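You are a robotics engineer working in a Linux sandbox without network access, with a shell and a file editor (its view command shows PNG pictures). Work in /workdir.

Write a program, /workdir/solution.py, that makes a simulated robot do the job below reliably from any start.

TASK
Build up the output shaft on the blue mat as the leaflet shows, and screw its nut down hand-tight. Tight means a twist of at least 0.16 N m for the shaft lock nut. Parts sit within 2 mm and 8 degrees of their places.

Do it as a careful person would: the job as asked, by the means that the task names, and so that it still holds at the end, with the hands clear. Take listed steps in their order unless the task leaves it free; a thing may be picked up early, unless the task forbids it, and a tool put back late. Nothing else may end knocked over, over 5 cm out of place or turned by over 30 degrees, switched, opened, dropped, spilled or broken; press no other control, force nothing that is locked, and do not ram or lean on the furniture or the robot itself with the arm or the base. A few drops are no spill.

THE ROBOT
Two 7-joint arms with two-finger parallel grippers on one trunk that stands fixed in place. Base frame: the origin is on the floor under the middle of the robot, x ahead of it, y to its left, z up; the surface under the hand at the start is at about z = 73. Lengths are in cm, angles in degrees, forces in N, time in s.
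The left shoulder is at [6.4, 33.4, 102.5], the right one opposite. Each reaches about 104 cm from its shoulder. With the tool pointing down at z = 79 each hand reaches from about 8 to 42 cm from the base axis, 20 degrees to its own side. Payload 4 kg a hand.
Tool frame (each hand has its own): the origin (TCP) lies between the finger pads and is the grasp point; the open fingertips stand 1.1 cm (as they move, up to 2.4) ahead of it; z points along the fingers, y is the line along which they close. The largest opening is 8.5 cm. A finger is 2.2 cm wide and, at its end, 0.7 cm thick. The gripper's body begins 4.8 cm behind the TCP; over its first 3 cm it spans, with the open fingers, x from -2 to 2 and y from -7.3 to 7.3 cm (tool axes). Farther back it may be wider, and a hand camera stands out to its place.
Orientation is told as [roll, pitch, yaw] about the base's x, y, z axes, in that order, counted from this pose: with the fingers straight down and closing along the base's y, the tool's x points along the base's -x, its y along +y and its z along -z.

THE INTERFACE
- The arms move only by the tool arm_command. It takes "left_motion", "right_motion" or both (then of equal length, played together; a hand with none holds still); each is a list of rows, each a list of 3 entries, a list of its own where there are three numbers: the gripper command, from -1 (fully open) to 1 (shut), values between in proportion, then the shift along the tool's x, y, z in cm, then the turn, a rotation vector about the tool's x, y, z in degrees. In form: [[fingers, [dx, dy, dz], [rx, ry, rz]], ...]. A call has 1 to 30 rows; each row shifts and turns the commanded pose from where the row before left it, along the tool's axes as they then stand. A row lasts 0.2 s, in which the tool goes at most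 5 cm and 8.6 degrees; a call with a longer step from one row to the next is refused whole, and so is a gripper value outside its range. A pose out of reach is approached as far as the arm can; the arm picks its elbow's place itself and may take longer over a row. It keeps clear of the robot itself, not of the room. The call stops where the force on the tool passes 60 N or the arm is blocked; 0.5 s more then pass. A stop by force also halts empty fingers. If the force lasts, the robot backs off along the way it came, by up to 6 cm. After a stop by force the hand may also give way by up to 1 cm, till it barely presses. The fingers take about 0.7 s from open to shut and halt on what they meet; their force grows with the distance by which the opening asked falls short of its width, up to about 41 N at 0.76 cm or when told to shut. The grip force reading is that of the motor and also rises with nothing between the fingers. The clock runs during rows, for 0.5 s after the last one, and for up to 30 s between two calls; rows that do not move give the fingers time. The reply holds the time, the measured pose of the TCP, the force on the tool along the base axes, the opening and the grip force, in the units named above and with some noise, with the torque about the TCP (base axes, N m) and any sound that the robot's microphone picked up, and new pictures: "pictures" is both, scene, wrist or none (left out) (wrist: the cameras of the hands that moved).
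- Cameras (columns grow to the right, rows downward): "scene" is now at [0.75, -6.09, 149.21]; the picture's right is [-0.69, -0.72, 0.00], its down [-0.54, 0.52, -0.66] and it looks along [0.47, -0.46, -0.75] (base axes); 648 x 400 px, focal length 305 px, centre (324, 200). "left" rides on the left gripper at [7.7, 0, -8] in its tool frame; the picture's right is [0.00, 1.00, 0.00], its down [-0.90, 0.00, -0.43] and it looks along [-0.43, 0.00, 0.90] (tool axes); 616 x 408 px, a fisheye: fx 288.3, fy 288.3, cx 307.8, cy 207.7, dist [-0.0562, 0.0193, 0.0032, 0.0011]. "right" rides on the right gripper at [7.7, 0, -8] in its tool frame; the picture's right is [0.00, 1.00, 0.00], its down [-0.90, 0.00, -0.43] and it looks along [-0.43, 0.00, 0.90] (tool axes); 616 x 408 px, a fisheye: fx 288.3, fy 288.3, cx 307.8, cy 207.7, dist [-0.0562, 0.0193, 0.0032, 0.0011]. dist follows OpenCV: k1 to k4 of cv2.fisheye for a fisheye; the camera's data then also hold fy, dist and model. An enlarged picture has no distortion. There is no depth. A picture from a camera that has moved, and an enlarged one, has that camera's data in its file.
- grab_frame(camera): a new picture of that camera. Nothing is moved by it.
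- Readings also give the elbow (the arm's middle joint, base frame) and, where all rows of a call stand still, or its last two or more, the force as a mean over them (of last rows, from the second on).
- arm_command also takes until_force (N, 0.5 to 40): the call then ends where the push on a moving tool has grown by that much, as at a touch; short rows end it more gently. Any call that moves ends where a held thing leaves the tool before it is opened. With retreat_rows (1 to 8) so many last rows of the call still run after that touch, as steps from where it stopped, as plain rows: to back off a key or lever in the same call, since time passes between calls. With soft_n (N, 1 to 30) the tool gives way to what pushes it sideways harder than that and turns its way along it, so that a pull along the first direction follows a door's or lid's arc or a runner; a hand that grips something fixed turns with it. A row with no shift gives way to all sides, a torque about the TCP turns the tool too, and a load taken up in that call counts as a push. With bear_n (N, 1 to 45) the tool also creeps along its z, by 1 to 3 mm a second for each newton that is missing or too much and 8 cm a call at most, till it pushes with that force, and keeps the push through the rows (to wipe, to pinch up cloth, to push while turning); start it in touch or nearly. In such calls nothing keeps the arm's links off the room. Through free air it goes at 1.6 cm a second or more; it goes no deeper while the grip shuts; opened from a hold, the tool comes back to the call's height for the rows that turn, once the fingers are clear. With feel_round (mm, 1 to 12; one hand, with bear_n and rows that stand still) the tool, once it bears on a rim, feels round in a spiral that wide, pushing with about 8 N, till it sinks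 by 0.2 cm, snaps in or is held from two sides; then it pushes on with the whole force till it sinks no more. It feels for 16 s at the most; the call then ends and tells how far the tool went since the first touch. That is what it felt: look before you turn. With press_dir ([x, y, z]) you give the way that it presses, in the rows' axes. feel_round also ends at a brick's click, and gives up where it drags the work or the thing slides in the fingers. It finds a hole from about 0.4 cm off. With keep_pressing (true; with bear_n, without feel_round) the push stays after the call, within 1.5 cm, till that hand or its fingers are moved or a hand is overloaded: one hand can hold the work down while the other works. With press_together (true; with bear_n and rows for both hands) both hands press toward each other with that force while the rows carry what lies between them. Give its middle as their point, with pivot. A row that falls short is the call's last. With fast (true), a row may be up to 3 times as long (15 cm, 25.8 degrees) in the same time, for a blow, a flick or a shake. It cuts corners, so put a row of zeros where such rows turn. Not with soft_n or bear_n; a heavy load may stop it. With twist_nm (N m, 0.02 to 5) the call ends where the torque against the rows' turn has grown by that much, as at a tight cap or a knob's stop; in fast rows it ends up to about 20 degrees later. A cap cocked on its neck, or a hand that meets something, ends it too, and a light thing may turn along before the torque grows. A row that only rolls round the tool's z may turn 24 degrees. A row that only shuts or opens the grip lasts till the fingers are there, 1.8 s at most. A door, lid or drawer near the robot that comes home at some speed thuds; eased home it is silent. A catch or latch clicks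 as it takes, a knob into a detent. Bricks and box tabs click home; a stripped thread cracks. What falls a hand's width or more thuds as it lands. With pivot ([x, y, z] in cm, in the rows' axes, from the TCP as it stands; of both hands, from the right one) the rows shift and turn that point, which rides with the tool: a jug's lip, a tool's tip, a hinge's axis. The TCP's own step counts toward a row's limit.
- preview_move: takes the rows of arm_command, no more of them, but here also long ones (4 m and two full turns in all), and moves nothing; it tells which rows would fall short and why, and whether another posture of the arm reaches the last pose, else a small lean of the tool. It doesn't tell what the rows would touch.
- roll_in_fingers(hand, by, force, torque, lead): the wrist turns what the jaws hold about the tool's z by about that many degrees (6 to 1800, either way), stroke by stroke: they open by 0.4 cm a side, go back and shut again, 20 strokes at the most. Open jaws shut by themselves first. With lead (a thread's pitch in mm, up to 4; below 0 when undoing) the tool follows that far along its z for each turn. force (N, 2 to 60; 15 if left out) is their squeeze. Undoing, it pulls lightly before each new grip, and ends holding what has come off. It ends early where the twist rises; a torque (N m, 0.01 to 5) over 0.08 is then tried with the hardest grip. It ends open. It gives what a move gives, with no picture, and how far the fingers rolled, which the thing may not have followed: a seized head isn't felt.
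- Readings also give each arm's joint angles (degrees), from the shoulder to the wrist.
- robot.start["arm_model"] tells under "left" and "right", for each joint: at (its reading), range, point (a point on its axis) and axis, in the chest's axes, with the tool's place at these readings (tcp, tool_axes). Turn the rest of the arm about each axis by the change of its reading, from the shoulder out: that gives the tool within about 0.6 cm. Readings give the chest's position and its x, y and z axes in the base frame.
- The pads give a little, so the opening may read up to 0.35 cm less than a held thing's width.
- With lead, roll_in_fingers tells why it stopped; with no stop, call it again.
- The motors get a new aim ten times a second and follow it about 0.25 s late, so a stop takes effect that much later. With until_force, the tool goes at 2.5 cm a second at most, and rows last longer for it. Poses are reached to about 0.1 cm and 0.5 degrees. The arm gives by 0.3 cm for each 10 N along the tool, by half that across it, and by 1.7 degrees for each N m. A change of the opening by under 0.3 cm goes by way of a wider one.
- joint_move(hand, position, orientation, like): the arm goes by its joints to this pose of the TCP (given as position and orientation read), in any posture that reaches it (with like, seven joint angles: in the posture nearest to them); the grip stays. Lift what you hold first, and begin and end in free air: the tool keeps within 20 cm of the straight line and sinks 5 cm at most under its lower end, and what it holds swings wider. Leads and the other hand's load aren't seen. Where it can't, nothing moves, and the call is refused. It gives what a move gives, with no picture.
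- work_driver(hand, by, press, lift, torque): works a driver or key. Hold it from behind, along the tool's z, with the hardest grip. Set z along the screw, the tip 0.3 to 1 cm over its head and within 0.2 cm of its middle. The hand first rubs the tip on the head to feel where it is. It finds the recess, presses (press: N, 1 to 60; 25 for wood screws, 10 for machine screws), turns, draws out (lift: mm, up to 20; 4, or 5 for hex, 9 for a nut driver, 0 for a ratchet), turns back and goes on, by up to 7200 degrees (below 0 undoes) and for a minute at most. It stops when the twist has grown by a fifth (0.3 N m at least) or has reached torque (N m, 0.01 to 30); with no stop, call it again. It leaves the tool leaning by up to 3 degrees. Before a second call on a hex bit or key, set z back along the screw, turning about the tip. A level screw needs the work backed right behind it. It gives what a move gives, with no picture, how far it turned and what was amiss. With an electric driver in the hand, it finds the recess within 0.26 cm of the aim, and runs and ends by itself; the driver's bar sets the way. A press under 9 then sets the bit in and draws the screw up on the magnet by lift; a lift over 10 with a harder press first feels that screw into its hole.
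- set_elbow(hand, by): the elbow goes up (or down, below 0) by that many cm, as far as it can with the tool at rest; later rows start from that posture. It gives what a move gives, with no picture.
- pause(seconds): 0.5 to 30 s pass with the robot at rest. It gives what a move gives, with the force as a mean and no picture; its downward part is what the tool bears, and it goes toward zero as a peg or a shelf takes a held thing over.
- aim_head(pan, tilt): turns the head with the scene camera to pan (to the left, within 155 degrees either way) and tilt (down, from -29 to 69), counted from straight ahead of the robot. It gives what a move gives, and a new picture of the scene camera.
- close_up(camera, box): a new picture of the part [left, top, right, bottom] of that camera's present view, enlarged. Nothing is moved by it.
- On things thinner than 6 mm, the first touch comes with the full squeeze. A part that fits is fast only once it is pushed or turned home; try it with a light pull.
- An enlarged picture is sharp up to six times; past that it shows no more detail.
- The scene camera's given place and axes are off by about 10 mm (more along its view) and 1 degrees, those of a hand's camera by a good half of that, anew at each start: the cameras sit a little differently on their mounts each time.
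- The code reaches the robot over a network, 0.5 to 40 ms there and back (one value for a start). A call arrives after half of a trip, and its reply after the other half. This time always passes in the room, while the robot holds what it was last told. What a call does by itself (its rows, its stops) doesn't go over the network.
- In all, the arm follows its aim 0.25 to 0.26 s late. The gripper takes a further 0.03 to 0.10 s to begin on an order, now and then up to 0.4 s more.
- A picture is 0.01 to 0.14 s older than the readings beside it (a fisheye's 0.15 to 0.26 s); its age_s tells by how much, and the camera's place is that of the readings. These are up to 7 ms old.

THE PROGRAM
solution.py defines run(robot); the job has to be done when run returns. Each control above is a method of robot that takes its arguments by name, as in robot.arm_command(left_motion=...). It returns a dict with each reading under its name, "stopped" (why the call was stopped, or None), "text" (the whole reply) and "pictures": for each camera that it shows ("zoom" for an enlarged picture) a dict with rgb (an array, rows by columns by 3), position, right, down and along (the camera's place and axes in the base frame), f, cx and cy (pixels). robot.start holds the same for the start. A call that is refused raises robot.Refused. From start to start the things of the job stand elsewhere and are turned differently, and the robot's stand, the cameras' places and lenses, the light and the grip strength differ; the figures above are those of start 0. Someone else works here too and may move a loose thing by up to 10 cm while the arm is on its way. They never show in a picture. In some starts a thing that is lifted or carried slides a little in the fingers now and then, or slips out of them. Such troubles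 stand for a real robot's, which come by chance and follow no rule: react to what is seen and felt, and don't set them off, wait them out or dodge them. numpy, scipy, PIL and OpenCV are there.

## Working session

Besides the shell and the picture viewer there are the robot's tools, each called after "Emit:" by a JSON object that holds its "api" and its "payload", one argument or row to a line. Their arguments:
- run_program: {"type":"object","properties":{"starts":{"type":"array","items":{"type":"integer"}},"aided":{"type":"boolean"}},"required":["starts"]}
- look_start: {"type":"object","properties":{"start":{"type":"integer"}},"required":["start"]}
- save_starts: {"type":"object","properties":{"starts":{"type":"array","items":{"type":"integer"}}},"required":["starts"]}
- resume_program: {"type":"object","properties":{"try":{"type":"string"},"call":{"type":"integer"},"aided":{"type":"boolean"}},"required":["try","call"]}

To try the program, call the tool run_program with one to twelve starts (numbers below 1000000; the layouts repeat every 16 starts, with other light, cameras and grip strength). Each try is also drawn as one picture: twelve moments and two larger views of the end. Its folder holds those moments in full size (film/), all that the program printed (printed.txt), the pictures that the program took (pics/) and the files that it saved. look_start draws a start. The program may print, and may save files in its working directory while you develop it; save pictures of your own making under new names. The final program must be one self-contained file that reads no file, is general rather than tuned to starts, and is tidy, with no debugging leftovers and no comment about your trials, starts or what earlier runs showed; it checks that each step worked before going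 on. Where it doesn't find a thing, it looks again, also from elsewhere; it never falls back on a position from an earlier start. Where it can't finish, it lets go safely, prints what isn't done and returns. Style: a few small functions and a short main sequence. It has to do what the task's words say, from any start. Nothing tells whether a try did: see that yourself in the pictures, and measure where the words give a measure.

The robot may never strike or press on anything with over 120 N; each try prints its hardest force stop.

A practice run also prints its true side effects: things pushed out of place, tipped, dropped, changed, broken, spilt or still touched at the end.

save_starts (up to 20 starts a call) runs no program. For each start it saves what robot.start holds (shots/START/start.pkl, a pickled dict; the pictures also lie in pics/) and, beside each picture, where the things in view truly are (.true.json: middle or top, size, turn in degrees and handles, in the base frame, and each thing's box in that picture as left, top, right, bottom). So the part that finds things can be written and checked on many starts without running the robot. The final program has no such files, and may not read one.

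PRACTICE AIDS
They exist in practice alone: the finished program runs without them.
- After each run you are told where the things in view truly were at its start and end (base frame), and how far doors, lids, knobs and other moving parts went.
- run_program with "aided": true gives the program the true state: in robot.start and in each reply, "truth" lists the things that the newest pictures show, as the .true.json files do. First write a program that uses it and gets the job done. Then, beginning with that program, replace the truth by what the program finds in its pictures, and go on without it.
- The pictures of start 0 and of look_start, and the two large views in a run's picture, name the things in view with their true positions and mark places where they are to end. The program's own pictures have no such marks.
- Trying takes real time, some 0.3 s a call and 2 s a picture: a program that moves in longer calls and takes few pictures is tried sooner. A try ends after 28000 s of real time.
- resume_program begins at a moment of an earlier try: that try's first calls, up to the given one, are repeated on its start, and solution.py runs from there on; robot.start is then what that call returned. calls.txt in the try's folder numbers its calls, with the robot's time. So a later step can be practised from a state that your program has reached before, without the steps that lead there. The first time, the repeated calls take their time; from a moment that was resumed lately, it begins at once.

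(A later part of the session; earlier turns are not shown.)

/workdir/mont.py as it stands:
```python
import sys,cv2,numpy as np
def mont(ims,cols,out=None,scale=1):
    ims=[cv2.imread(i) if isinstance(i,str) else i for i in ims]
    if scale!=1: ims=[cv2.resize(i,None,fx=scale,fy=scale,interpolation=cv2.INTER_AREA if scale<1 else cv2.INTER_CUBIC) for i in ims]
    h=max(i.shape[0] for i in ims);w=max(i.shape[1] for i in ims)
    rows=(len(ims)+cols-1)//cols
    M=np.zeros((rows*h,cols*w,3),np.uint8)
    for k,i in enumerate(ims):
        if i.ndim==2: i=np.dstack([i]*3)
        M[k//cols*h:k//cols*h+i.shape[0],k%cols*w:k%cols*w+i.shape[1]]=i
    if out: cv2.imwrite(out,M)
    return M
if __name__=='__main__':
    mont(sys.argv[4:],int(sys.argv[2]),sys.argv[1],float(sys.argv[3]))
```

Emit:
{"api": "run_program", "payload": {
  "starts": [4096,5009,6018,7011,8005,9015,10008,11018,12011,13005,14014,15007]
}}

```text
start 4096: the program ran to its end; ended at 996 s after 586 calls; force stops 0; side effects: none; picture: runs/039_start4096/film.png
truly, at the start (base frame, cm): shaft bearing cone middle [61.8, -34.3, 73.8], turned 142.0 degrees; bronze thrust ring middle [28.0, -70.6, 73.4], turned -176.0 degrees; needle cage middle [60.3, -19.9, 74.1], turned 5.0 degrees; red-marked gear middle [53.6, -39.3, 74.1], turned 154.0 degrees; brass synchro ring middle [25.9, -59.8, 73.4], turned -11.0 degrees; dark synchro hub middle [53.4, -25.3, 73.8], turned 171.0 degrees; grooved shift sleeve middle [36.8, -57.5, 73.8], turned 128.0 degrees; needle cage middle [40.3, -74.4, 74.1], turned -164.0 degrees; brass synchro ring middle [72.4, -32.8, 73.4], turned -133.0 degrees; blue-marked gear middle [36.1, -44.7, 74.1], turned 10.0 degrees; wide black distance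 ring middle [66.8, -40.1, 73.4], turned 47.0 degrees; green-marked gear middle [29.2, -50.3, 73.7], turned -45.0 degrees; bright distance collar middle [34.2, -65.8, 73.5], turned 123.0 degrees; yellow-marked gear middle [44.9, -33.8, 73.7], turned -40.0 degrees; white-marked gear middle [65.9, -25.8, 73.7], turned 36.0 degrees; shaft bearing cone middle [42.8, -65.4, 73.8], turned 77.0 degrees
truly, at the end (base frame, cm): shaft bearing cone middle [47.7, -50.6, 77.8], turned 98.0 degrees; bronze thrust ring middle [47.7, -50.6, 79.1], turned -130.0 degrees; needle cage middle [47.7, -50.6, 80.6], turned -35.0 degrees; red-marked gear middle [47.7, -50.6, 80.6], turned 139.0 degrees; brass synchro ring middle [47.7, -50.6, 83.7], turned -11.0 degrees; dark synchro hub middle [47.8, -50.5, 82.5], turned 165.0 degrees; grooved shift sleeve middle [47.8, -50.5, 82.5], turned 138.0 degrees; needle cage middle [47.7, -50.6, 84.4], turned -132.0 degrees; blue-marked gear middle [47.7, -50.6, 84.4], turned -12.0 degrees; wide black distance ring middle [47.7, -50.5, 85.9], turned 17.0 degrees; green-marked gear middle [47.8, -50.6, 87.0], turned -15.0 degrees; bright distance collar middle [47.8, -50.5, 88.3], turned 133.0 degrees; yellow-marked gear middle [47.7, -50.6, 89.5], turned -75.0 degrees; white-marked gear middle [47.7, -50.6, 90.9], turned -15.0 degrees; shaft bearing cone middle [47.7, -50.5, 92.5], turned 127.0 degrees; bronze thrust ring middle [47.7, -50.6, 93.7], turned -34.0 degrees
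The nut is down and holds against 0.54 N m.
The shaft is built up.

start 5009: the program ran to its end; ended at 1113 s after 667 calls; force stops 0; side effects: none; picture: runs/039_start5009/film.png
truly, at the start (base frame, cm): shaft bearing cone middle [64.2, 19.7, 73.8], turned -168.0 degrees; bronze thrust ring middle [70.9, -37.1, 73.4], turned -80.0 degrees; needle cage middle [57.7, 29.6, 74.1], turned 69.0 degrees; red-marked gear middle [56.9, 1.1, 74.1], turned 163.0 degrees; brass synchro ring middle [61.0, -25.9, 73.4], turned 12.0 degrees; dark synchro hub middle [56.4, 17.9, 73.8], turned -160.0 degrees; grooved shift sleeve middle [68.3, -14.3, 73.8], turned 164.0 degrees; needle cage middle [74.5, -24.7, 74.1], turned -87.0 degrees; brass synchro ring middle [76.0, 27.8, 73.4], turned -106.0 degrees; blue-marked gear middle [57.8, -8.3, 74.1], turned 30.0 degrees; wide black distance ring middle [75.2, 14.5, 73.4], turned 98.0 degrees; green-marked gear middle [68.4, -22.7, 73.7], turned -3.0 degrees; bright distance collar middle [77.3, -34.1, 73.5], turned -157.0 degrees; yellow-marked gear middle [64.7, 12.0, 73.7], turned 9.0 degrees; white-marked gear middle [66.4, 29.4, 73.7], turned 88.0 degrees; shaft bearing cone middle [76.6, -14.0, 73.8], turned 136.0 degrees
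truly, at the end (base frame, cm): shaft bearing cone middle [69.5, -2.0, 77.8], turned 166.0 degrees; bronze thrust ring middle [69.5, -2.0, 93.7], turned -30.0 degrees; red-marked gear middle [69.5, -2.0, 80.6], turned 159.0 degrees; brass synchro ring middle [69.5, -2.0, 81.3], turned 27.0 degrees; dark synchro hub middle [69.5, -2.0, 82.5], turned -149.0 degrees; grooved shift sleeve middle [69.5, -2.0, 82.5], turned 169.0 degrees; needle cage middle [69.5, -2.0, 84.4], turned -63.0 degrees; brass synchro ring middle [69.5, -2.0, 83.7], turned -131.0 degrees; blue-marked gear middle [69.5, -2.0, 84.4], turned 35.0 degrees; wide black distance ring middle [69.5, -2.0, 85.9], turned 78.0 degrees; green-marked gear middle [69.5, -2.0, 87.0], turned -31.0 degrees; bright distance collar middle [69.5, -2.0, 88.3], turned -116.0 degrees; yellow-marked gear middle [69.5, -2.0, 89.5], turned -31.0 degrees; white-marked gear middle [69.5, -2.0, 90.9], turned 30.0 degrees; shaft bearing cone middle [69.5, -2.0, 92.5], turned 141.0 degrees; shaft lock nut middle [69.5, -2.0, 94.9], turned 85.0 degrees
the left arm fell short of its aim (stopped in row 14 (left hand): the held thing left the tool; the commanded pose is now the measured one)
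the right arm fell short of its aim (stopped in row 18 (right hand): the held thing left the tool; the commanded pose is now the measured one)
the right arm fell short of its aim (stopped (right hand): the held thing left the tool; the commanded pose is now the measured one)
the bearing cone seems to stop short of its seat
The nut is down and holds against 0.36 N m.
The shaft is built up.

start 6018: the program ran to its end; ended at 958 s after 580 calls; force stops 0; side effects: none; picture: runs/039_start6018/film.png
truly, at the start (base frame, cm): shaft bearing cone middle [58.6, -39.8, 73.8], turned -161.0 degrees; bronze thrust ring middle [25.8, -74.0, 73.4], turned -146.0 degrees; needle cage middle [60.5, -19.1, 74.1], turned 40.0 degrees; red-marked gear middle [39.7, -41.2, 74.1], turned 168.0 degrees; brass synchro ring middle [22.5, -57.9, 73.4], turned 10.0 degrees; dark synchro hub middle [52.0, -25.1, 73.8], turned 163.0 degrees; grooved shift sleeve middle [37.3, -57.9, 73.8], turned 118.0 degrees; needle cage middle [36.4, -72.7, 74.1], turned -171.0 degrees; brass synchro ring middle [70.6, -34.7, 73.4], turned -148.0 degrees; blue-marked gear middle [31.1, -50.0, 74.1], turned 14.0 degrees; wide black distance ring middle [66.5, -43.1, 73.4], turned 39.0 degrees; green-marked gear middle [30.2, -64.6, 73.7], turned -25.0 degrees; bright distance collar middle [33.3, -81.2, 73.5], turned 158.0 degrees; yellow-marked gear middle [46.4, -30.1, 73.7], turned -44.0 degrees; white-marked gear middle [62.7, -30.5, 73.7], turned 39.0 degrees; shaft bearing cone middle [44.9, -64.4, 73.8], turned 119.0 degrees
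truly, at the end (base frame, cm): shaft bearing cone middle [47.7, -50.6, 77.8], turned 174.0 degrees; bronze thrust ring middle [47.8, -50.6, 79.1], turned -101.0 degrees; needle cage middle [47.7, -50.5, 80.6], turned -5.0 degrees; red-marked gear middle [47.7, -50.5, 80.6], turned -176.0 degrees; brass synchro ring middle [47.7, -50.6, 83.7], turned 15.0 degrees; dark synchro hub middle [47.7, -50.6, 82.5], turned 164.0 degrees; grooved shift sleeve middle [47.7, -50.6, 82.5], turned 118.0 degrees; needle cage middle [47.7, -50.6, 84.4], turned -152.0 degrees; brass synchro ring middle [47.7, -50.6, 81.3], turned 156.0 degrees; blue-marked gear middle [47.7, -50.6, 84.4], turned -7.0 degrees; wide black distance ring middle [47.7, -50.6, 85.9], turned 48.0 degrees; green-marked gear middle [47.7, -50.6, 87.0], turned -15.0 degrees; bright distance collar middle [47.8, -50.6, 88.3], turned 144.0 degrees; yellow-marked gear middle [47.7, -50.6, 89.5], turned -75.0 degrees; white-marked gear middle [47.7, -50.6, 90.9], turned -15.0 degrees; shaft bearing cone middle [47.7, -50.6, 92.5], turned 169.0 degrees
The nut is down and holds against 0.49 N m.
The shaft is built up.

start 7011: the program ran to its end; ended at 1073 s after 598 calls; force stops 0; side effects: none; picture: runs/039_start7011/film.png
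truly, at the start (base frame, cm): shaft bearing cone middle [62.1, -33.7, 73.8], turned -163.0 degrees; bronze thrust ring middle [23.1, -69.6, 73.4], turned -175.0 degrees; needle cage middle [60.2, -19.7, 74.1], turned 8.0 degrees; red-marked gear middle [57.3, -41.1, 74.1], turned 133.0 degrees; brass synchro ring middle [26.2, -55.6, 73.4], turned -7.0 degrees; dark synchro hub middle [52.4, -25.3, 73.8], turned 161.0 degrees; grooved shift sleeve middle [38.2, -57.6, 73.8], turned 115.0 degrees; needle cage middle [37.2, -70.8, 74.1], turned -164.0 degrees; brass synchro ring middle [75.2, -34.0, 73.4], turned -171.0 degrees; blue-marked gear middle [36.8, -44.0, 74.1], turned 21.0 degrees; wide black distance ring middle [68.6, -38.7, 73.4], turned 50.0 degrees; green-marked gear middle [32.2, -65.3, 73.7], turned -6.0 degrees; bright distance collar middle [40.4, -81.1, 73.5], turned 125.0 degrees; yellow-marked gear middle [45.8, -39.2, 73.7], turned -42.0 degrees; white-marked gear middle [67.8, -26.6, 73.7], turned 5.0 degrees; shaft bearing cone middle [45.1, -64.2, 73.8], turned 96.0 degrees
truly, at the end (base frame, cm): shaft bearing cone middle [47.7, -50.6, 77.8], turned 161.0 degrees; bronze thrust ring middle [47.7, -50.5, 93.7], turned -110.0 degrees; needle cage middle [47.7, -50.6, 80.6], turned -37.0 degrees; red-marked gear middle [47.7, -50.6, 80.6], turned 118.0 degrees; brass synchro ring middle [47.7, -50.6, 81.3], turned 28.0 degrees; dark synchro hub middle [47.7, -50.6, 82.5], turned 104.0 degrees; grooved shift sleeve middle [47.7, -50.6, 82.5], turned 125.0 degrees; needle cage middle [47.7, -50.6, 84.4], turned -140.0 degrees; brass synchro ring middle [47.7, -50.6, 83.7], turned 94.0 degrees; blue-marked gear middle [47.7, -50.6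, 84.4], turned 30.0 degrees; wide black distance ring middle [47.7, -50.5, 85.9], turned 15.0 degrees; green-marked gear middle [47.8, -50.5, 87.0], turned 45.0 degrees; bright distance collar middle [47.7, -50.6, 88.3], turned 160.0 degrees; yellow-marked gear middle [47.7, -50.6, 89.5], turned -74.0 degrees; white-marked gear middle [47.7, -50.6, 90.9], turned -74.0 degrees; shaft bearing cone middle [47.7, -50.6, 92.5], turned 146.0 degrees
the lock nut sits badly in the fingers
The nut is down and holds against 0.54 N m.
The shaft is built up.

start 8005: the program ran to its end; ended at 1064 s after 626 calls; force stops 0; side effects: none; picture: runs/039_start8005/film.png
truly, at the start (base frame, cm): shaft bearing cone middle [64.1, -35.4, 73.8], turned 175.0 degrees; bronze thrust ring middle [22.9, -72.0, 73.4], turned -151.0 degrees; needle cage middle [62.5, -19.2, 74.1], turned 7.0 degrees; red-marked gear middle [54.6, -41.1, 74.1], turned 153.0 degrees; brass synchro ring middle [24.8, -58.7, 73.4], turned -22.0 degrees; dark synchro hub middle [55.6, -25.5, 73.8], turned -179.0 degrees; grooved shift sleeve middle [37.6, -58.1, 73.8], turned 113.0 degrees; needle cage middle [36.7, -72.4, 74.1], turned -136.0 degrees; brass synchro ring middle [74.1, -37.5, 73.4], turned 154.0 degrees; blue-marked gear middle [35.2, -47.2, 74.1], turned -7.0 degrees; wide black distance ring middle [67.8, -41.0, 73.4], turned 51.0 degrees; green-marked gear middle [30.5, -66.5, 73.7], turned -40.0 degrees; bright distance collar middle [33.3, -82.7, 73.5], turned 124.0 degrees; yellow-marked gear middle [47.5, -31.3, 73.7], turned -15.0 degrees; white-marked gear middle [66.9, -26.3, 73.7], turned 37.0 degrees; shaft bearing cone middle [44.7, -65.1,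 73.8], turned 107.0 degrees
truly, at the end (base frame, cm): shaft bearing cone middle [47.7, -50.6, 77.8], turned 131.0 degrees; bronze thrust ring middle [47.8, -50.6, 93.7], turned -93.0 degrees; needle cage middle [47.8, -50.6, 80.6], turned -38.0 degrees; red-marked gear middle [47.7, -50.6, 80.6], turned 144.0 degrees; brass synchro ring middle [47.8, -50.5, 83.7], turned -27.0 degrees; dark synchro hub middle [47.8, -50.5, 82.5], turned 165.0 degrees; grooved shift sleeve middle [47.8, -50.6, 82.5], turned 123.0 degrees; needle cage middle [47.8, -50.5, 84.4], turned -119.0 degrees; blue-marked gear middle [47.8, -50.5, 84.4], turned -33.0 degrees; wide black distance ring middle [47.7, -50.5, 85.9], turned -26.0 degrees; green-marked gear middle [47.8, -50.5, 87.0], turned -14.0 degrees; bright distance collar middle [47.7, -50.5, 88.3], turned 109.0 degrees; yellow-marked gear middle [47.7, -50.5, 89.5], turned 165.0 degrees; white-marked gear middle [47.8, -50.5, 90.9], turned -15.0 degrees; shaft bearing cone middle [47.8, -50.5, 92.5], turned 156.0 degrees; bronze thrust ring middle [47.8, -50.6, 79.1], turned 2.0 degrees
the black distance ring sits badly in the fingers
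the right arm fell short of its aim (stopped in row 14 (right hand): the held thing left the tool; the commanded pose is now the measured one)
The nut is down and holds against 0.38 N m.
The shaft is built up.

start 9015: the program ran to its end; ended at 998 s after 604 calls; force stops 0; side effects: none; picture: runs/039_start9015/film.png
truly, at the start (base frame, cm): shaft bearing cone middle [60.8, 11.2, 73.8], turned -140.0 degrees; bronze thrust ring middle [69.4, -37.2, 73.4], turned -89.0 degrees; needle cage middle [59.8, 22.7, 74.1], turned 51.0 degrees; red-marked gear middle [58.0, 0.1, 74.1], turned 162.0 degrees; brass synchro ring middle [60.3, -22.2, 73.4], turned 34.0 degrees; dark synchro hub middle [69.9, 10.6, 73.8], turned -169.0 degrees; grooved shift sleeve middle [68.2, -13.4, 73.8], turned 157.0 degrees; needle cage middle [83.8, -22.7, 74.1], turned -128.0 degrees; brass synchro ring middle [76.9, 29.1, 73.4], turned -123.0 degrees; blue-marked gear middle [57.8, -11.8, 74.1], turned 27.0 degrees; wide black distance ring middle [77.6, 18.3, 73.4], turned 68.0 degrees; green-marked gear middle [69.2, -22.8, 73.7], turned 33.0 degrees; bright distance collar middle [76.4, -28.3, 73.5], turned -179.0 degrees; yellow-marked gear middle [53.7, 11.6, 73.7], turned 3.0 degrees; white-marked gear middle [67.0, 28.0, 73.7], turned 61.0 degrees; shaft bearing cone middle [76.5, -14.0, 73.8], turned 110.0 degrees
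truly, at the end (base frame, cm): shaft bearing cone middle [69.5, -2.0, 77.8], turned -159.0 degrees; bronze thrust ring middle [69.5, -2.0, 93.7], turned -34.0 degrees; red-marked gear middle [69.5, -1.9, 80.6], turned 167.0 degrees; brass synchro ring middle [69.5, -1.9, 81.3], turned 48.0 degrees; dark synchro hub middle [69.5, -2.0, 82.5], turned 150.0 degrees; grooved shift sleeve middle [69.5, -2.0, 82.5], turned 161.0 degrees; needle cage middle [69.5, -2.0, 84.4], turned -98.0 degrees; brass synchro ring middle [69.5, -2.0, 83.7], turned -158.0 degrees; blue-marked gear middle [69.5, -2.0, 84.4], turned 42.0 degrees; wide black distance ring middle [69.5, -2.0, 85.9], turned 49.0 degrees; green-marked gear middle [69.5, -2.0, 87.0], turned 89.0 degrees; bright distance collar middle [69.5, -2.0, 88.3], turned -148.0 degrees; yellow-marked gear middle [69.5, -2.0, 89.5], turned -30.0 degrees; white-marked gear middle [69.5, -2.0, 90.9], turned 90.0 degrees; shaft bearing cone middle [69.5, -2.0, 92.5], turned 125.0 degrees; shaft lock nut middle [69.5, -2.0, 94.9], turned 85.0 degrees
The nut is down and holds against 0.46 N m.
The shaft is built up.

start 10008: the program ran to its end; ended at 1010 s after 606 calls; force stops 0; side effects: none; picture: runs/039_start10008/film.png
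truly, at the start (base frame, cm): shaft bearing cone middle [66.0, 18.8, 73.8], turned -116.0 degrees; bronze thrust ring middle [69.2, -31.3, 73.4], turned -74.0 degrees; needle cage middle [53.7, 26.4, 74.1], turned 69.0 degrees; red-marked gear middle [58.6, 1.2, 74.1], turned -156.0 degrees; brass synchro ring middle [56.9, -22.8, 73.4], turned 56.0 degrees; dark synchro hub middle [58.3, 18.3, 73.8], turned -133.0 degrees; grooved shift sleeve middle [67.6, -15.9, 73.8], turned 166.0 degrees; needle cage middle [76.1, -26.9, 74.1], turned -132.0 degrees; brass synchro ring middle [75.0, 27.1, 73.4], turned -111.0 degrees; blue-marked gear middle [56.0, -12.3, 74.1], turned 49.0 degrees; wide black distance ring middle [73.2, 17.6, 73.4], turned 96.0 degrees; green-marked gear middle [66.0, -24.3, 73.7], turned 3.0 degrees; bright distance collar middle [76.5, -35.2, 73.5], turned -159.0 degrees; yellow-marked gear middle [56.0, 9.4, 73.7], turned 2.0 degrees; white-marked gear middle [63.9, 27.9, 73.7], turned 98.0 degrees; shaft bearing cone middle [75.8, -14.1, 73.8], turned 154.0 degrees
truly, at the end (base frame, cm): shaft bearing cone middle [69.5, -2.0, 77.8], turned -137.0 degrees; bronze thrust ring middle [69.5, -2.0, 93.7], turned -29.0 degrees; red-marked gear middle [69.5, -2.1, 80.6], turned -161.0 degrees; brass synchro ring middle [69.5, -2.0, 81.3], turned 76.0 degrees; dark synchro hub middle [69.5, -2.0, 82.5], turned -149.0 degrees; grooved shift sleeve middle [69.5, -2.0, 82.5], turned 160.0 degrees; needle cage middle [69.5, -2.0, 84.4], turned -112.0 degrees; brass synchro ring middle [69.5, -2.0, 83.7], turned -146.0 degrees; blue-marked gear middle [69.6, -2.0, 84.4], turned 58.0 degrees; wide black distance ring middle [69.5, -2.0,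 85.9], turned 76.0 degrees; green-marked gear middle [69.5, -2.0, 87.0], turned 30.0 degrees; bright distance collar middle [69.5, -2.0, 88.3], turned -129.0 degrees; yellow-marked gear middle [69.5, -2.0, 89.5], turned -31.0 degrees; white-marked gear middle [69.5, -2.0, 90.9], turned 30.0 degrees; shaft bearing cone middle [69.5, -2.0, 92.5], turned 159.0 degrees; shaft lock nut middle [69.5, -2.0, 94.9], turned 80.0 degrees
The nut is down and holds against 0.50 N m.
The shaft is built up.

start 11018: the program ran to its end; ended at 1086 s after 670 calls; force stops 0; side effects: none; picture: runs/039_start11018/film.png
truly, at the start (base frame, cm): shaft bearing cone middle [64.4, 20.8, 73.8], turned -108.0 degrees; bronze thrust ring middle [69.5, -30.5, 73.4], turned -95.0 degrees; needle cage middle [54.0, 31.4, 74.1], turned 70.0 degrees; red-marked gear middle [57.8, 0.9, 74.1], turned 164.0 degrees; brass synchro ring middle [57.9, -21.1, 73.4], turned 28.0 degrees; dark synchro hub middle [56.7, 19.5, 73.8], turned -162.0 degrees; grooved shift sleeve middle [67.7, -13.7, 73.8], turned 160.0 degrees; needle cage middle [76.4, -25.8, 74.1], turned -91.0 degrees; brass synchro ring middle [76.0, 27.8, 73.4], turned -159.0 degrees; blue-marked gear middle [58.2, -8.3, 74.1], turned 28.0 degrees; wide black distance ring middle [71.7, 17.1, 73.4], turned 122.0 degrees; green-marked gear middle [67.3, -22.6, 73.7], turned 18.0 degrees; bright distance collar middle [78.9, -35.2, 73.5], turned -150.0 degrees; yellow-marked gear middle [66.0, 9.0, 73.7], turned 22.0 degrees; white-marked gear middle [68.3, 28.5, 73.7], turned 67.0 degrees; shaft bearing cone middle [76.1, -15.5, 73.8], turned 143.0 degrees
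truly, at the end (base frame, cm): shaft bearing cone middle [69.5, -2.0, 77.8], turned -142.0 degrees; bronze thrust ring middle [69.5, -2.0, 93.7], turned -61.0 degrees; needle cage middle [69.5, -2.0, 84.4], turned 44.0 degrees; red-marked gear middle [69.5, -2.0, 80.6], turned 160.0 degrees; brass synchro ring middle [69.6, -2.0, 81.3], turned 50.0 degrees; dark synchro hub middle [69.5, -2.0, 82.5], turned -150.0 degrees; grooved shift sleeve middle [69.5, -2.0, 82.5], turned 165.0 degrees; brass synchro ring middle [69.5, -2.0, 83.7], turned 172.0 degrees; blue-marked gear middle [69.5, -2.0, 84.4], turned 61.0 degrees; wide black distance ring middle [69.5, -2.0, 85.9], turned 93.0 degrees; green-marked gear middle [69.5, -2.0, 87.0], turned 31.0 degrees; bright distance collar middle [69.5, -2.0, 88.3], turned -112.0 degrees; yellow-marked gear middle [69.5, -2.0, 89.5], turned 31.0 degrees; white-marked gear middle [69.5, -2.0, 90.9], turned 31.0 degrees; shaft bearing cone middle [69.5, -2.0, 92.5], turned 159.0 degrees; shaft lock nut middle [69.5, -2.0, 94.9], turned 85.0 degrees
the blue-marked gear sits badly in the fingers
the right arm fell short of its aim (stopped in row 10 (right hand): the held thing left the tool; the commanded pose is now the measured one)
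the right arm fell short of its aim (stopped in row 9 (right hand): the held thing left the tool; the commanded pose is now the measured one)
The nut is down and holds against 0.60 N m.
The shaft is built up.

start 12011: the program ran to its end; ended at 978 s after 578 calls; force stops 0; side effects: none; picture: runs/039_start12011/film.png
truly, at the start (base frame, cm): shaft bearing cone middle [50.6, -31.3, 73.8], turned 152.0 degrees; bronze thrust ring middle [23.6, -68.6, 73.4], turned -106.0 degrees; needle cage middle [63.7, -20.3, 74.1], turned 29.0 degrees; red-marked gear middle [56.2, -41.1, 74.1], turned 151.0 degrees; brass synchro ring middle [25.5, -54.4, 73.4], turned -32.0 degrees; dark synchro hub middle [54.4, -23.2, 73.8], turned 155.0 degrees; grooved shift sleeve middle [38.2, -57.6, 73.8], turned 115.0 degrees; needle cage middle [37.3, -70.4, 74.1], turned -165.0 degrees; brass synchro ring middle [72.9, -35.5, 73.4], turned 161.0 degrees; blue-marked gear middle [36.0, -45.8, 74.1], turned 3.0 degrees; wide black distance ring middle [65.9, -39.3, 73.4], turned 40.0 degrees; green-marked gear middle [29.6, -63.9, 73.7], turned -34.0 degrees; bright distance collar middle [30.4, -73.0, 73.5], turned 167.0 degrees; yellow-marked gear middle [41.5, -36.8, 73.7], turned -53.0 degrees; white-marked gear middle [61.2, -32.5, 73.7], turned 28.0 degrees; shaft bearing cone middle [43.4, -66.5, 73.8], turned 115.0 degrees
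truly, at the end (base frame, cm): shaft bearing cone middle [47.7, -50.6, 77.8], turned 136.0 degrees; bronze thrust ring middle [47.7, -50.5, 93.7], turned -36.0 degrees; needle cage middle [47.8, -50.5, 80.6], turned -15.0 degrees; red-marked gear middle [47.8, -50.5, 80.6], turned 136.0 degrees; brass synchro ring middle [47.8, -50.5, 83.7], turned -47.0 degrees; dark synchro hub middle [47.7, -50.5, 82.5], turned 104.0 degrees; grooved shift sleeve middle [47.7, -50.5, 82.5], turned 125.0 degrees; needle cage middle [47.7, -50.6, 84.4], turned -130.0 degrees; brass synchro ring middle [47.8, -50.5, 81.3], turned 117.0 degrees; blue-marked gear middle [47.7, -50.5, 84.4], turned -23.0 degrees; wide black distance ring middle [47.7, -50.6, 85.9], turned 41.0 degrees; green-marked gear middle [47.7, -50.6, 87.0], turned -15.0 degrees; bright distance collar middle [47.7, -50.5, 88.3], turned -164.0 degrees; yellow-marked gear middle [47.8, -50.5, 89.5], turned -75.0 degrees; white-marked gear middle [47.8, -50.5, 90.9], turned -15.0 degrees; shaft bearing cone middle [47.7, -50.5, 92.5], turned 164.0 degrees
The nut is down and holds against 0.43 N m.
The shaft is built up.

start 13005: the program ran to its end; ended at 1000 s after 583 calls; force stops 0; side effects: none; picture: runs/039_start13005/film.png
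truly, at the start (base frame, cm): shaft bearing cone middle [55.9, -28.9, 73.8], turned -162.0 degrees; bronze thrust ring middle [20.1, -71.7, 73.4], turned -122.0 degrees; needle cage middle [62.0, -21.9, 74.1], turned 14.0 degrees; red-marked gear middle [41.0, -40.0, 74.1], turned 116.0 degrees; brass synchro ring middle [24.3, -54.9, 73.4], turned -10.0 degrees; dark synchro hub middle [53.1, -39.0, 73.8], turned 140.0 degrees; grooved shift sleeve middle [36.0, -57.9, 73.8], turned 120.0 degrees; needle cage middle [37.9, -72.2, 74.1], turned -138.0 degrees; brass synchro ring middle [77.8, -42.6, 73.4], turned 173.0 degrees; blue-marked gear middle [32.2, -48.5, 74.1], turned 15.0 degrees; wide black distance ring middle [60.8, -38.6, 73.4], turned 48.0 degrees; green-marked gear middle [30.0, -64.6, 73.7], turned -52.0 degrees; bright distance collar middle [29.0, -77.7, 73.5], turned 180.0 degrees; yellow-marked gear middle [46.0, -33.5, 73.7], turned -32.0 degrees; white-marked gear middle [68.9, -29.6, 73.7], turned 49.0 degrees; shaft bearing cone middle [42.7, -63.5, 73.8], turned 86.0 degrees
truly, at the end (base frame, cm): shaft bearing cone middle [47.8, -50.5, 77.8], turned 168.0 degrees; bronze thrust ring middle [47.7, -50.5, 93.7], turned -58.0 degrees; needle cage middle [47.8, -50.5, 80.6], turned -30.0 degrees; red-marked gear middle [47.8, -50.5, 80.6], turned 126.0 degrees; brass synchro ring middle [47.8, -50.5, 83.7], turned -26.0 degrees; dark synchro hub middle [47.7, -50.5, 82.5], turned 165.0 degrees; grooved shift sleeve middle [47.7, -50.6, 82.5], turned 130.0 degrees; needle cage middle [47.8, -50.5, 84.4], turned -118.0 degrees; blue-marked gear middle [47.8, -50.6, 84.4], turned -11.0 degrees; wide black distance ring middle [47.8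, -50.5, 85.9], turned 24.0 degrees; green-marked gear middle [47.8, -50.6, 87.0], turned -15.0 degrees; bright distance collar middle [47.8, -50.5, 88.3], turned -135.0 degrees; yellow-marked gear middle [47.8, -50.5, 89.5], turned -15.0 degrees; white-marked gear middle [47.8, -50.6, 90.9], turned -14.0 degrees; shaft bearing cone middle [47.7, -50.5, 92.5], turned 136.0 degrees; bronze thrust ring middle [47.8, -50.5, 79.1], turned -6.0 degrees
The nut is down and holds against 0.55 N m.
The shaft is built up.

start 14014: the program ran to its end; ended at 1212 s after 708 calls; force stops 0; side effects: none; picture: runs/039_start14014/film.png
truly, at the start (base frame, cm): shaft bearing cone middle [62.7, -34.4, 73.8], turned 164.0 degrees; bronze thrust ring middle [26.2, -72.2, 73.4], turned -144.0 degrees; needle cage middle [55.9, -19.4, 74.1], turned 13.0 degrees; red-marked gear middle [43.1, -39.2, 74.1], turned 143.0 degrees; brass synchro ring middle [26.1, -52.6, 73.4], turned 2.0 degrees; dark synchro hub middle [55.9, -40.2, 73.8], turned 148.0 degrees; grooved shift sleeve middle [38.0, -58.1, 73.8], turned 108.0 degrees; needle cage middle [33.1, -70.7, 74.1], turned -118.0 degrees; brass synchro ring middle [74.7, -34.9, 73.4], turned -147.0 degrees; blue-marked gear middle [34.3, -47.5, 74.1], turned -21.0 degrees; wide black distance ring middle [68.9, -37.9, 73.4], turned 45.0 degrees; green-marked gear middle [29.8, -63.8, 73.7], turned -41.0 degrees; bright distance collar middle [42.0, -81.1, 73.5], turned 118.0 degrees; yellow-marked gear middle [48.5, -29.1, 73.7], turned -63.0 degrees; white-marked gear middle [66.3, -27.8, 73.7], turned 26.0 degrees; shaft bearing cone middle [44.2, -64.1, 73.8], turned 94.0 degrees
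truly, at the end (base frame, cm): shaft bearing cone middle [47.8, -50.6, 77.8], turned 120.0 degrees; bronze thrust ring middle [47.7, -50.6, 79.1], turned -100.0 degrees; needle cage middle [47.7, -50.5, 80.6], turned -17.0 degrees; red-marked gear middle [47.7, -50.5, 80.6], turned 149.0 degrees; brass synchro ring middle [47.7, -50.6, 81.3], turned 0.0 degrees; dark synchro hub middle [47.8, -50.6, 82.5], turned 105.0 degrees; grooved shift sleeve middle [47.8, -50.6, 82.5], turned 108.0 degrees; needle cage middle [47.7, -50.5, 84.4], turned -99.0 degrees; blue-marked gear middle [47.7, -50.5, 84.4], turned -40.0 degrees; wide black distance ring middle [47.7, -50.5, 85.9], turned 2.0 degrees; green-marked gear middle [47.7, -50.6, 87.0], turned -15.0 degrees; bright distance collar middle [47.7, -50.6, 88.3], turned 153.0 degrees; yellow-marked gear middle [47.7, -50.6, 89.5], turned -75.0 degrees; shaft bearing cone middle [47.7, -50.5, 92.5], turned 144.0 degrees; bronze thrust ring middle [47.7, -50.5, 93.7], turned -16.0 degrees; shaft lock nut middle [47.7, -50.6, 94.9], turned 25.0 degrees
the right arm fell short of its aim (stopped (right hand): the held thing left the tool; the commanded pose is now the measured one)
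the right arm fell short of its aim (stopped in row 3 (right hand): the held thing left the tool; the commanded pose is now the measured one)
the right arm fell short of its aim (stopped in row 3 (right hand): the held thing left the tool; the commanded pose is now the measured one)
the right arm fell short of its aim (stopped (right hand): the held thing left the tool; the commanded pose is now the measured one)
the right arm fell short of its aim (stopped in row 3 (right hand): the held thing left the tool; the commanded pose is now the measured one)
the right arm fell short of its aim (stopped in row 3 (right hand): the held thing left the tool; the commanded pose is now the measured one)
The nut is down and holds against 0.41 N m.
The shaft is built up.

start 15007: the program ran to its end; ended at 1059 s after 630 calls; force stops 0; side effects: none; picture: runs/039_start15007/film.png
truly, at the start (base frame, cm): shaft bearing cone middle [63.0, -36.2, 73.8], turned -177.0 degrees; bronze thrust ring middle [21.3, -73.3, 73.4], turned -153.0 degrees; needle cage middle [60.3, -30.0, 74.1], turned 40.0 degrees; red-marked gear middle [57.3, -41.6, 74.1], turned 140.0 degrees; brass synchro ring middle [25.0, -56.8, 73.4], turned -11.0 degrees; dark synchro hub middle [52.8, -27.6, 73.8], turned 136.0 degrees; grooved shift sleeve middle [34.2, -50.3, 73.8], turned 118.0 degrees; needle cage middle [40.2, -70.2, 74.1], turned -133.0 degrees; brass synchro ring middle [78.6, -36.3, 73.4], turned -172.0 degrees; blue-marked gear middle [39.4, -42.1, 74.1], turned 24.0 degrees; wide black distance ring middle [70.0, -39.7, 73.4], turned 34.0 degrees; green-marked gear middle [30.3, -63.2, 73.7], turned -52.0 degrees; bright distance collar middle [29.4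, -74.6, 73.5], turned 159.0 degrees; yellow-marked gear middle [44.8, -33.3, 73.7], turned -75.0 degrees; white-marked gear middle [67.9, -30.0, 73.7], turned 39.0 degrees; shaft bearing cone middle [40.1, -61.2, 73.8], turned 81.0 degrees
truly, at the end (base frame, cm): shaft bearing cone middle [47.8, -50.5, 92.5], turned 157.0 degrees; bronze thrust ring middle [47.7, -50.5, 93.7], turned -86.0 degrees; needle cage middle [47.7, -50.5, 80.6], turned 9.0 degrees; red-marked gear middle [47.7, -50.5, 80.6], turned 129.0 degrees; brass synchro ring middle [47.7, -50.6, 81.3], turned 35.0 degrees; dark synchro hub middle [47.8, -50.5, 82.5], turned 105.0 degrees; grooved shift sleeve middle [47.7, -50.5, 82.5], turned 119.0 degrees; needle cage middle [47.8, -50.5, 84.4], turned -114.0 degrees; brass synchro ring middle [47.8, -50.5, 83.7], turned 120.0 degrees; blue-marked gear middle [47.8, -50.5, 84.4], turned 18.0 degrees; wide black distance ring middle [47.7, -50.5, 85.9], turned -58.0 degrees; green-marked gear middle [47.8, -50.5, 87.0], turned -15.0 degrees; bright distance collar middle [47.8, -50.5, 88.3], turned -153.0 degrees; yellow-marked gear middle [47.7, -50.5, 89.5], turned -75.0 degrees; white-marked gear middle [47.8, -50.5, 90.9], turned -15.0 degrees; shaft bearing cone middle [47.7, -50.6, 77.8], turned 91.0 degrees
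the right arm fell short of its aim (stopped (right hand): the held thing left the tool; the commanded pose is now the measured one)
the right arm fell short of its aim (stopped in row 3 (right hand): the held thing left the tool; the commanded pose is now the measured one)
The nut is down and holds against 0.58 N m.
The shaft is built up.
```

```bash
cd /workdir; ls runs/039_start14014/film | tr '\n' ' '; python3 - <<'E'
import cv2,glob
from mont import mont
ims=[]
for s in (4096,5009,6018,7011,8005,9015,10008,11018,12011,13005,14014,15007):
    f=sorted(glob.glob(f'runs/039_start{s}/film/*.png'))
    im=cv2.imread(f'runs/039_start{s}/film.png')[400:600,960:1280]
    im=cv2.resize(im,None,fx=1.3,fy=1.3,interpolation=cv2.INTER_CUBIC)
    cv2.putText(im,str(s),(5,250),0,0.6,(0,255,255),2);ims.append(im)
mont(ims,3,'/tmp/ends.png')
E
python3 - <<'E'
L=[l.split() for l in open('/workdir/runs/039_start14014/calls.txt') if l[:1].isdigit()]
print([ (c[0],c[1]) for c in L if c[3]=='grab_frame'])
E
```

```text
00_0s.png 01_43s.png 02_85s.png 03_143s.png 04_203s.png 05_289s.png 06_406s.png 07_559s.png 08_730s.png 09_903s.png 10_1059s.png 11_1212s.png [('4', '14.8'), ('35', '62.3'), ('65', '100.4'), ('293', '499.9'), ('315', '530.6'), ('363', '604.5'), ('406', '680.0'), ('538', '896.6')]
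```

View /tmp/ends.png

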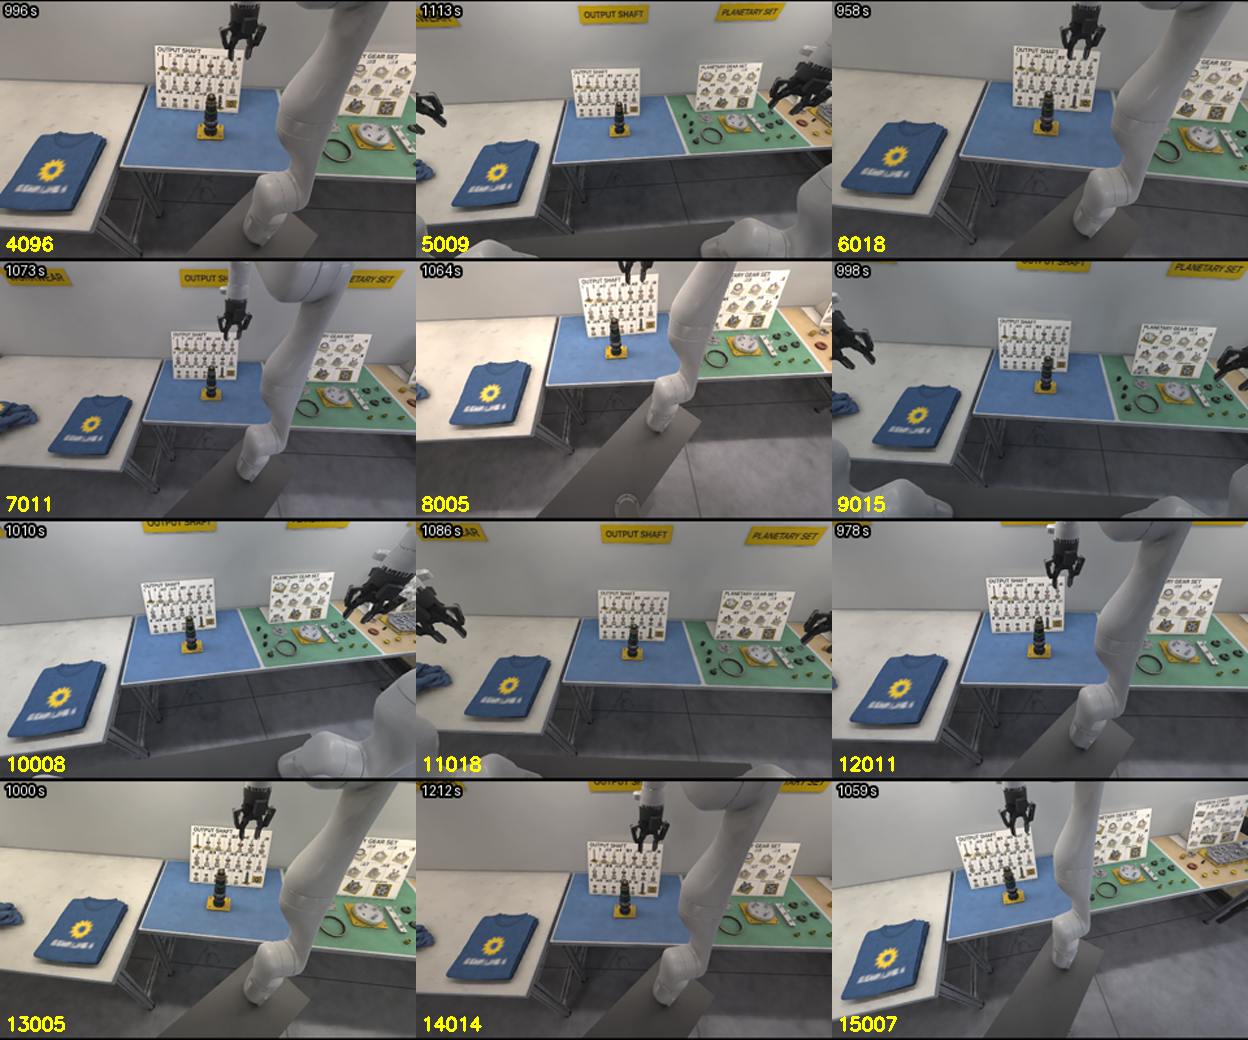

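```bash
cd /workdir && python3 - <<'E'
import cv2
from mont import mont
ims=[]
for s in (4096,6018,7011,8005,12011,13005,15007,14014):
    im=cv2.imread(f'runs/039_start{s}/film.png')[600:860,640:1280].copy()
    cv2.putText(im,str(s),(5,250),0,0.7,(0,255,255),2);ims.append(im)
mont(ims,2,'/tmp/ends2.png')
E
for s in 4096 5009 6018 7011 8005 9015 10008 11018 12011 13005 14014 15007; do echo -n "$s:$(grep -c 'left the tool' runs/039_start$s/printed.txt)/$(grep -c 'sits badly' runs/039_start$s/printed.txt)/$(grep -c grab_frame runs/039_start$s/calls.txt) "; done; echo; md5sum solution.py runs/039_start4096/solution.py
```

```text
4096:0/0/2 5009:3/0/6 6018:0/0/2 7011:0/1/3 8005:1/1/4 9015:0/0/3 10008:0/0/3 11018:2/1/6 12011:0/0/2 13005:0/0/2 14014:6/0/8 15007:2/0/4 
f5518cd01300b7c70d454b4681d1c8f4  solution.py
f5518cd01300b7c70d454b4681d1c8f4  runs/039_start4096/solution.py
```

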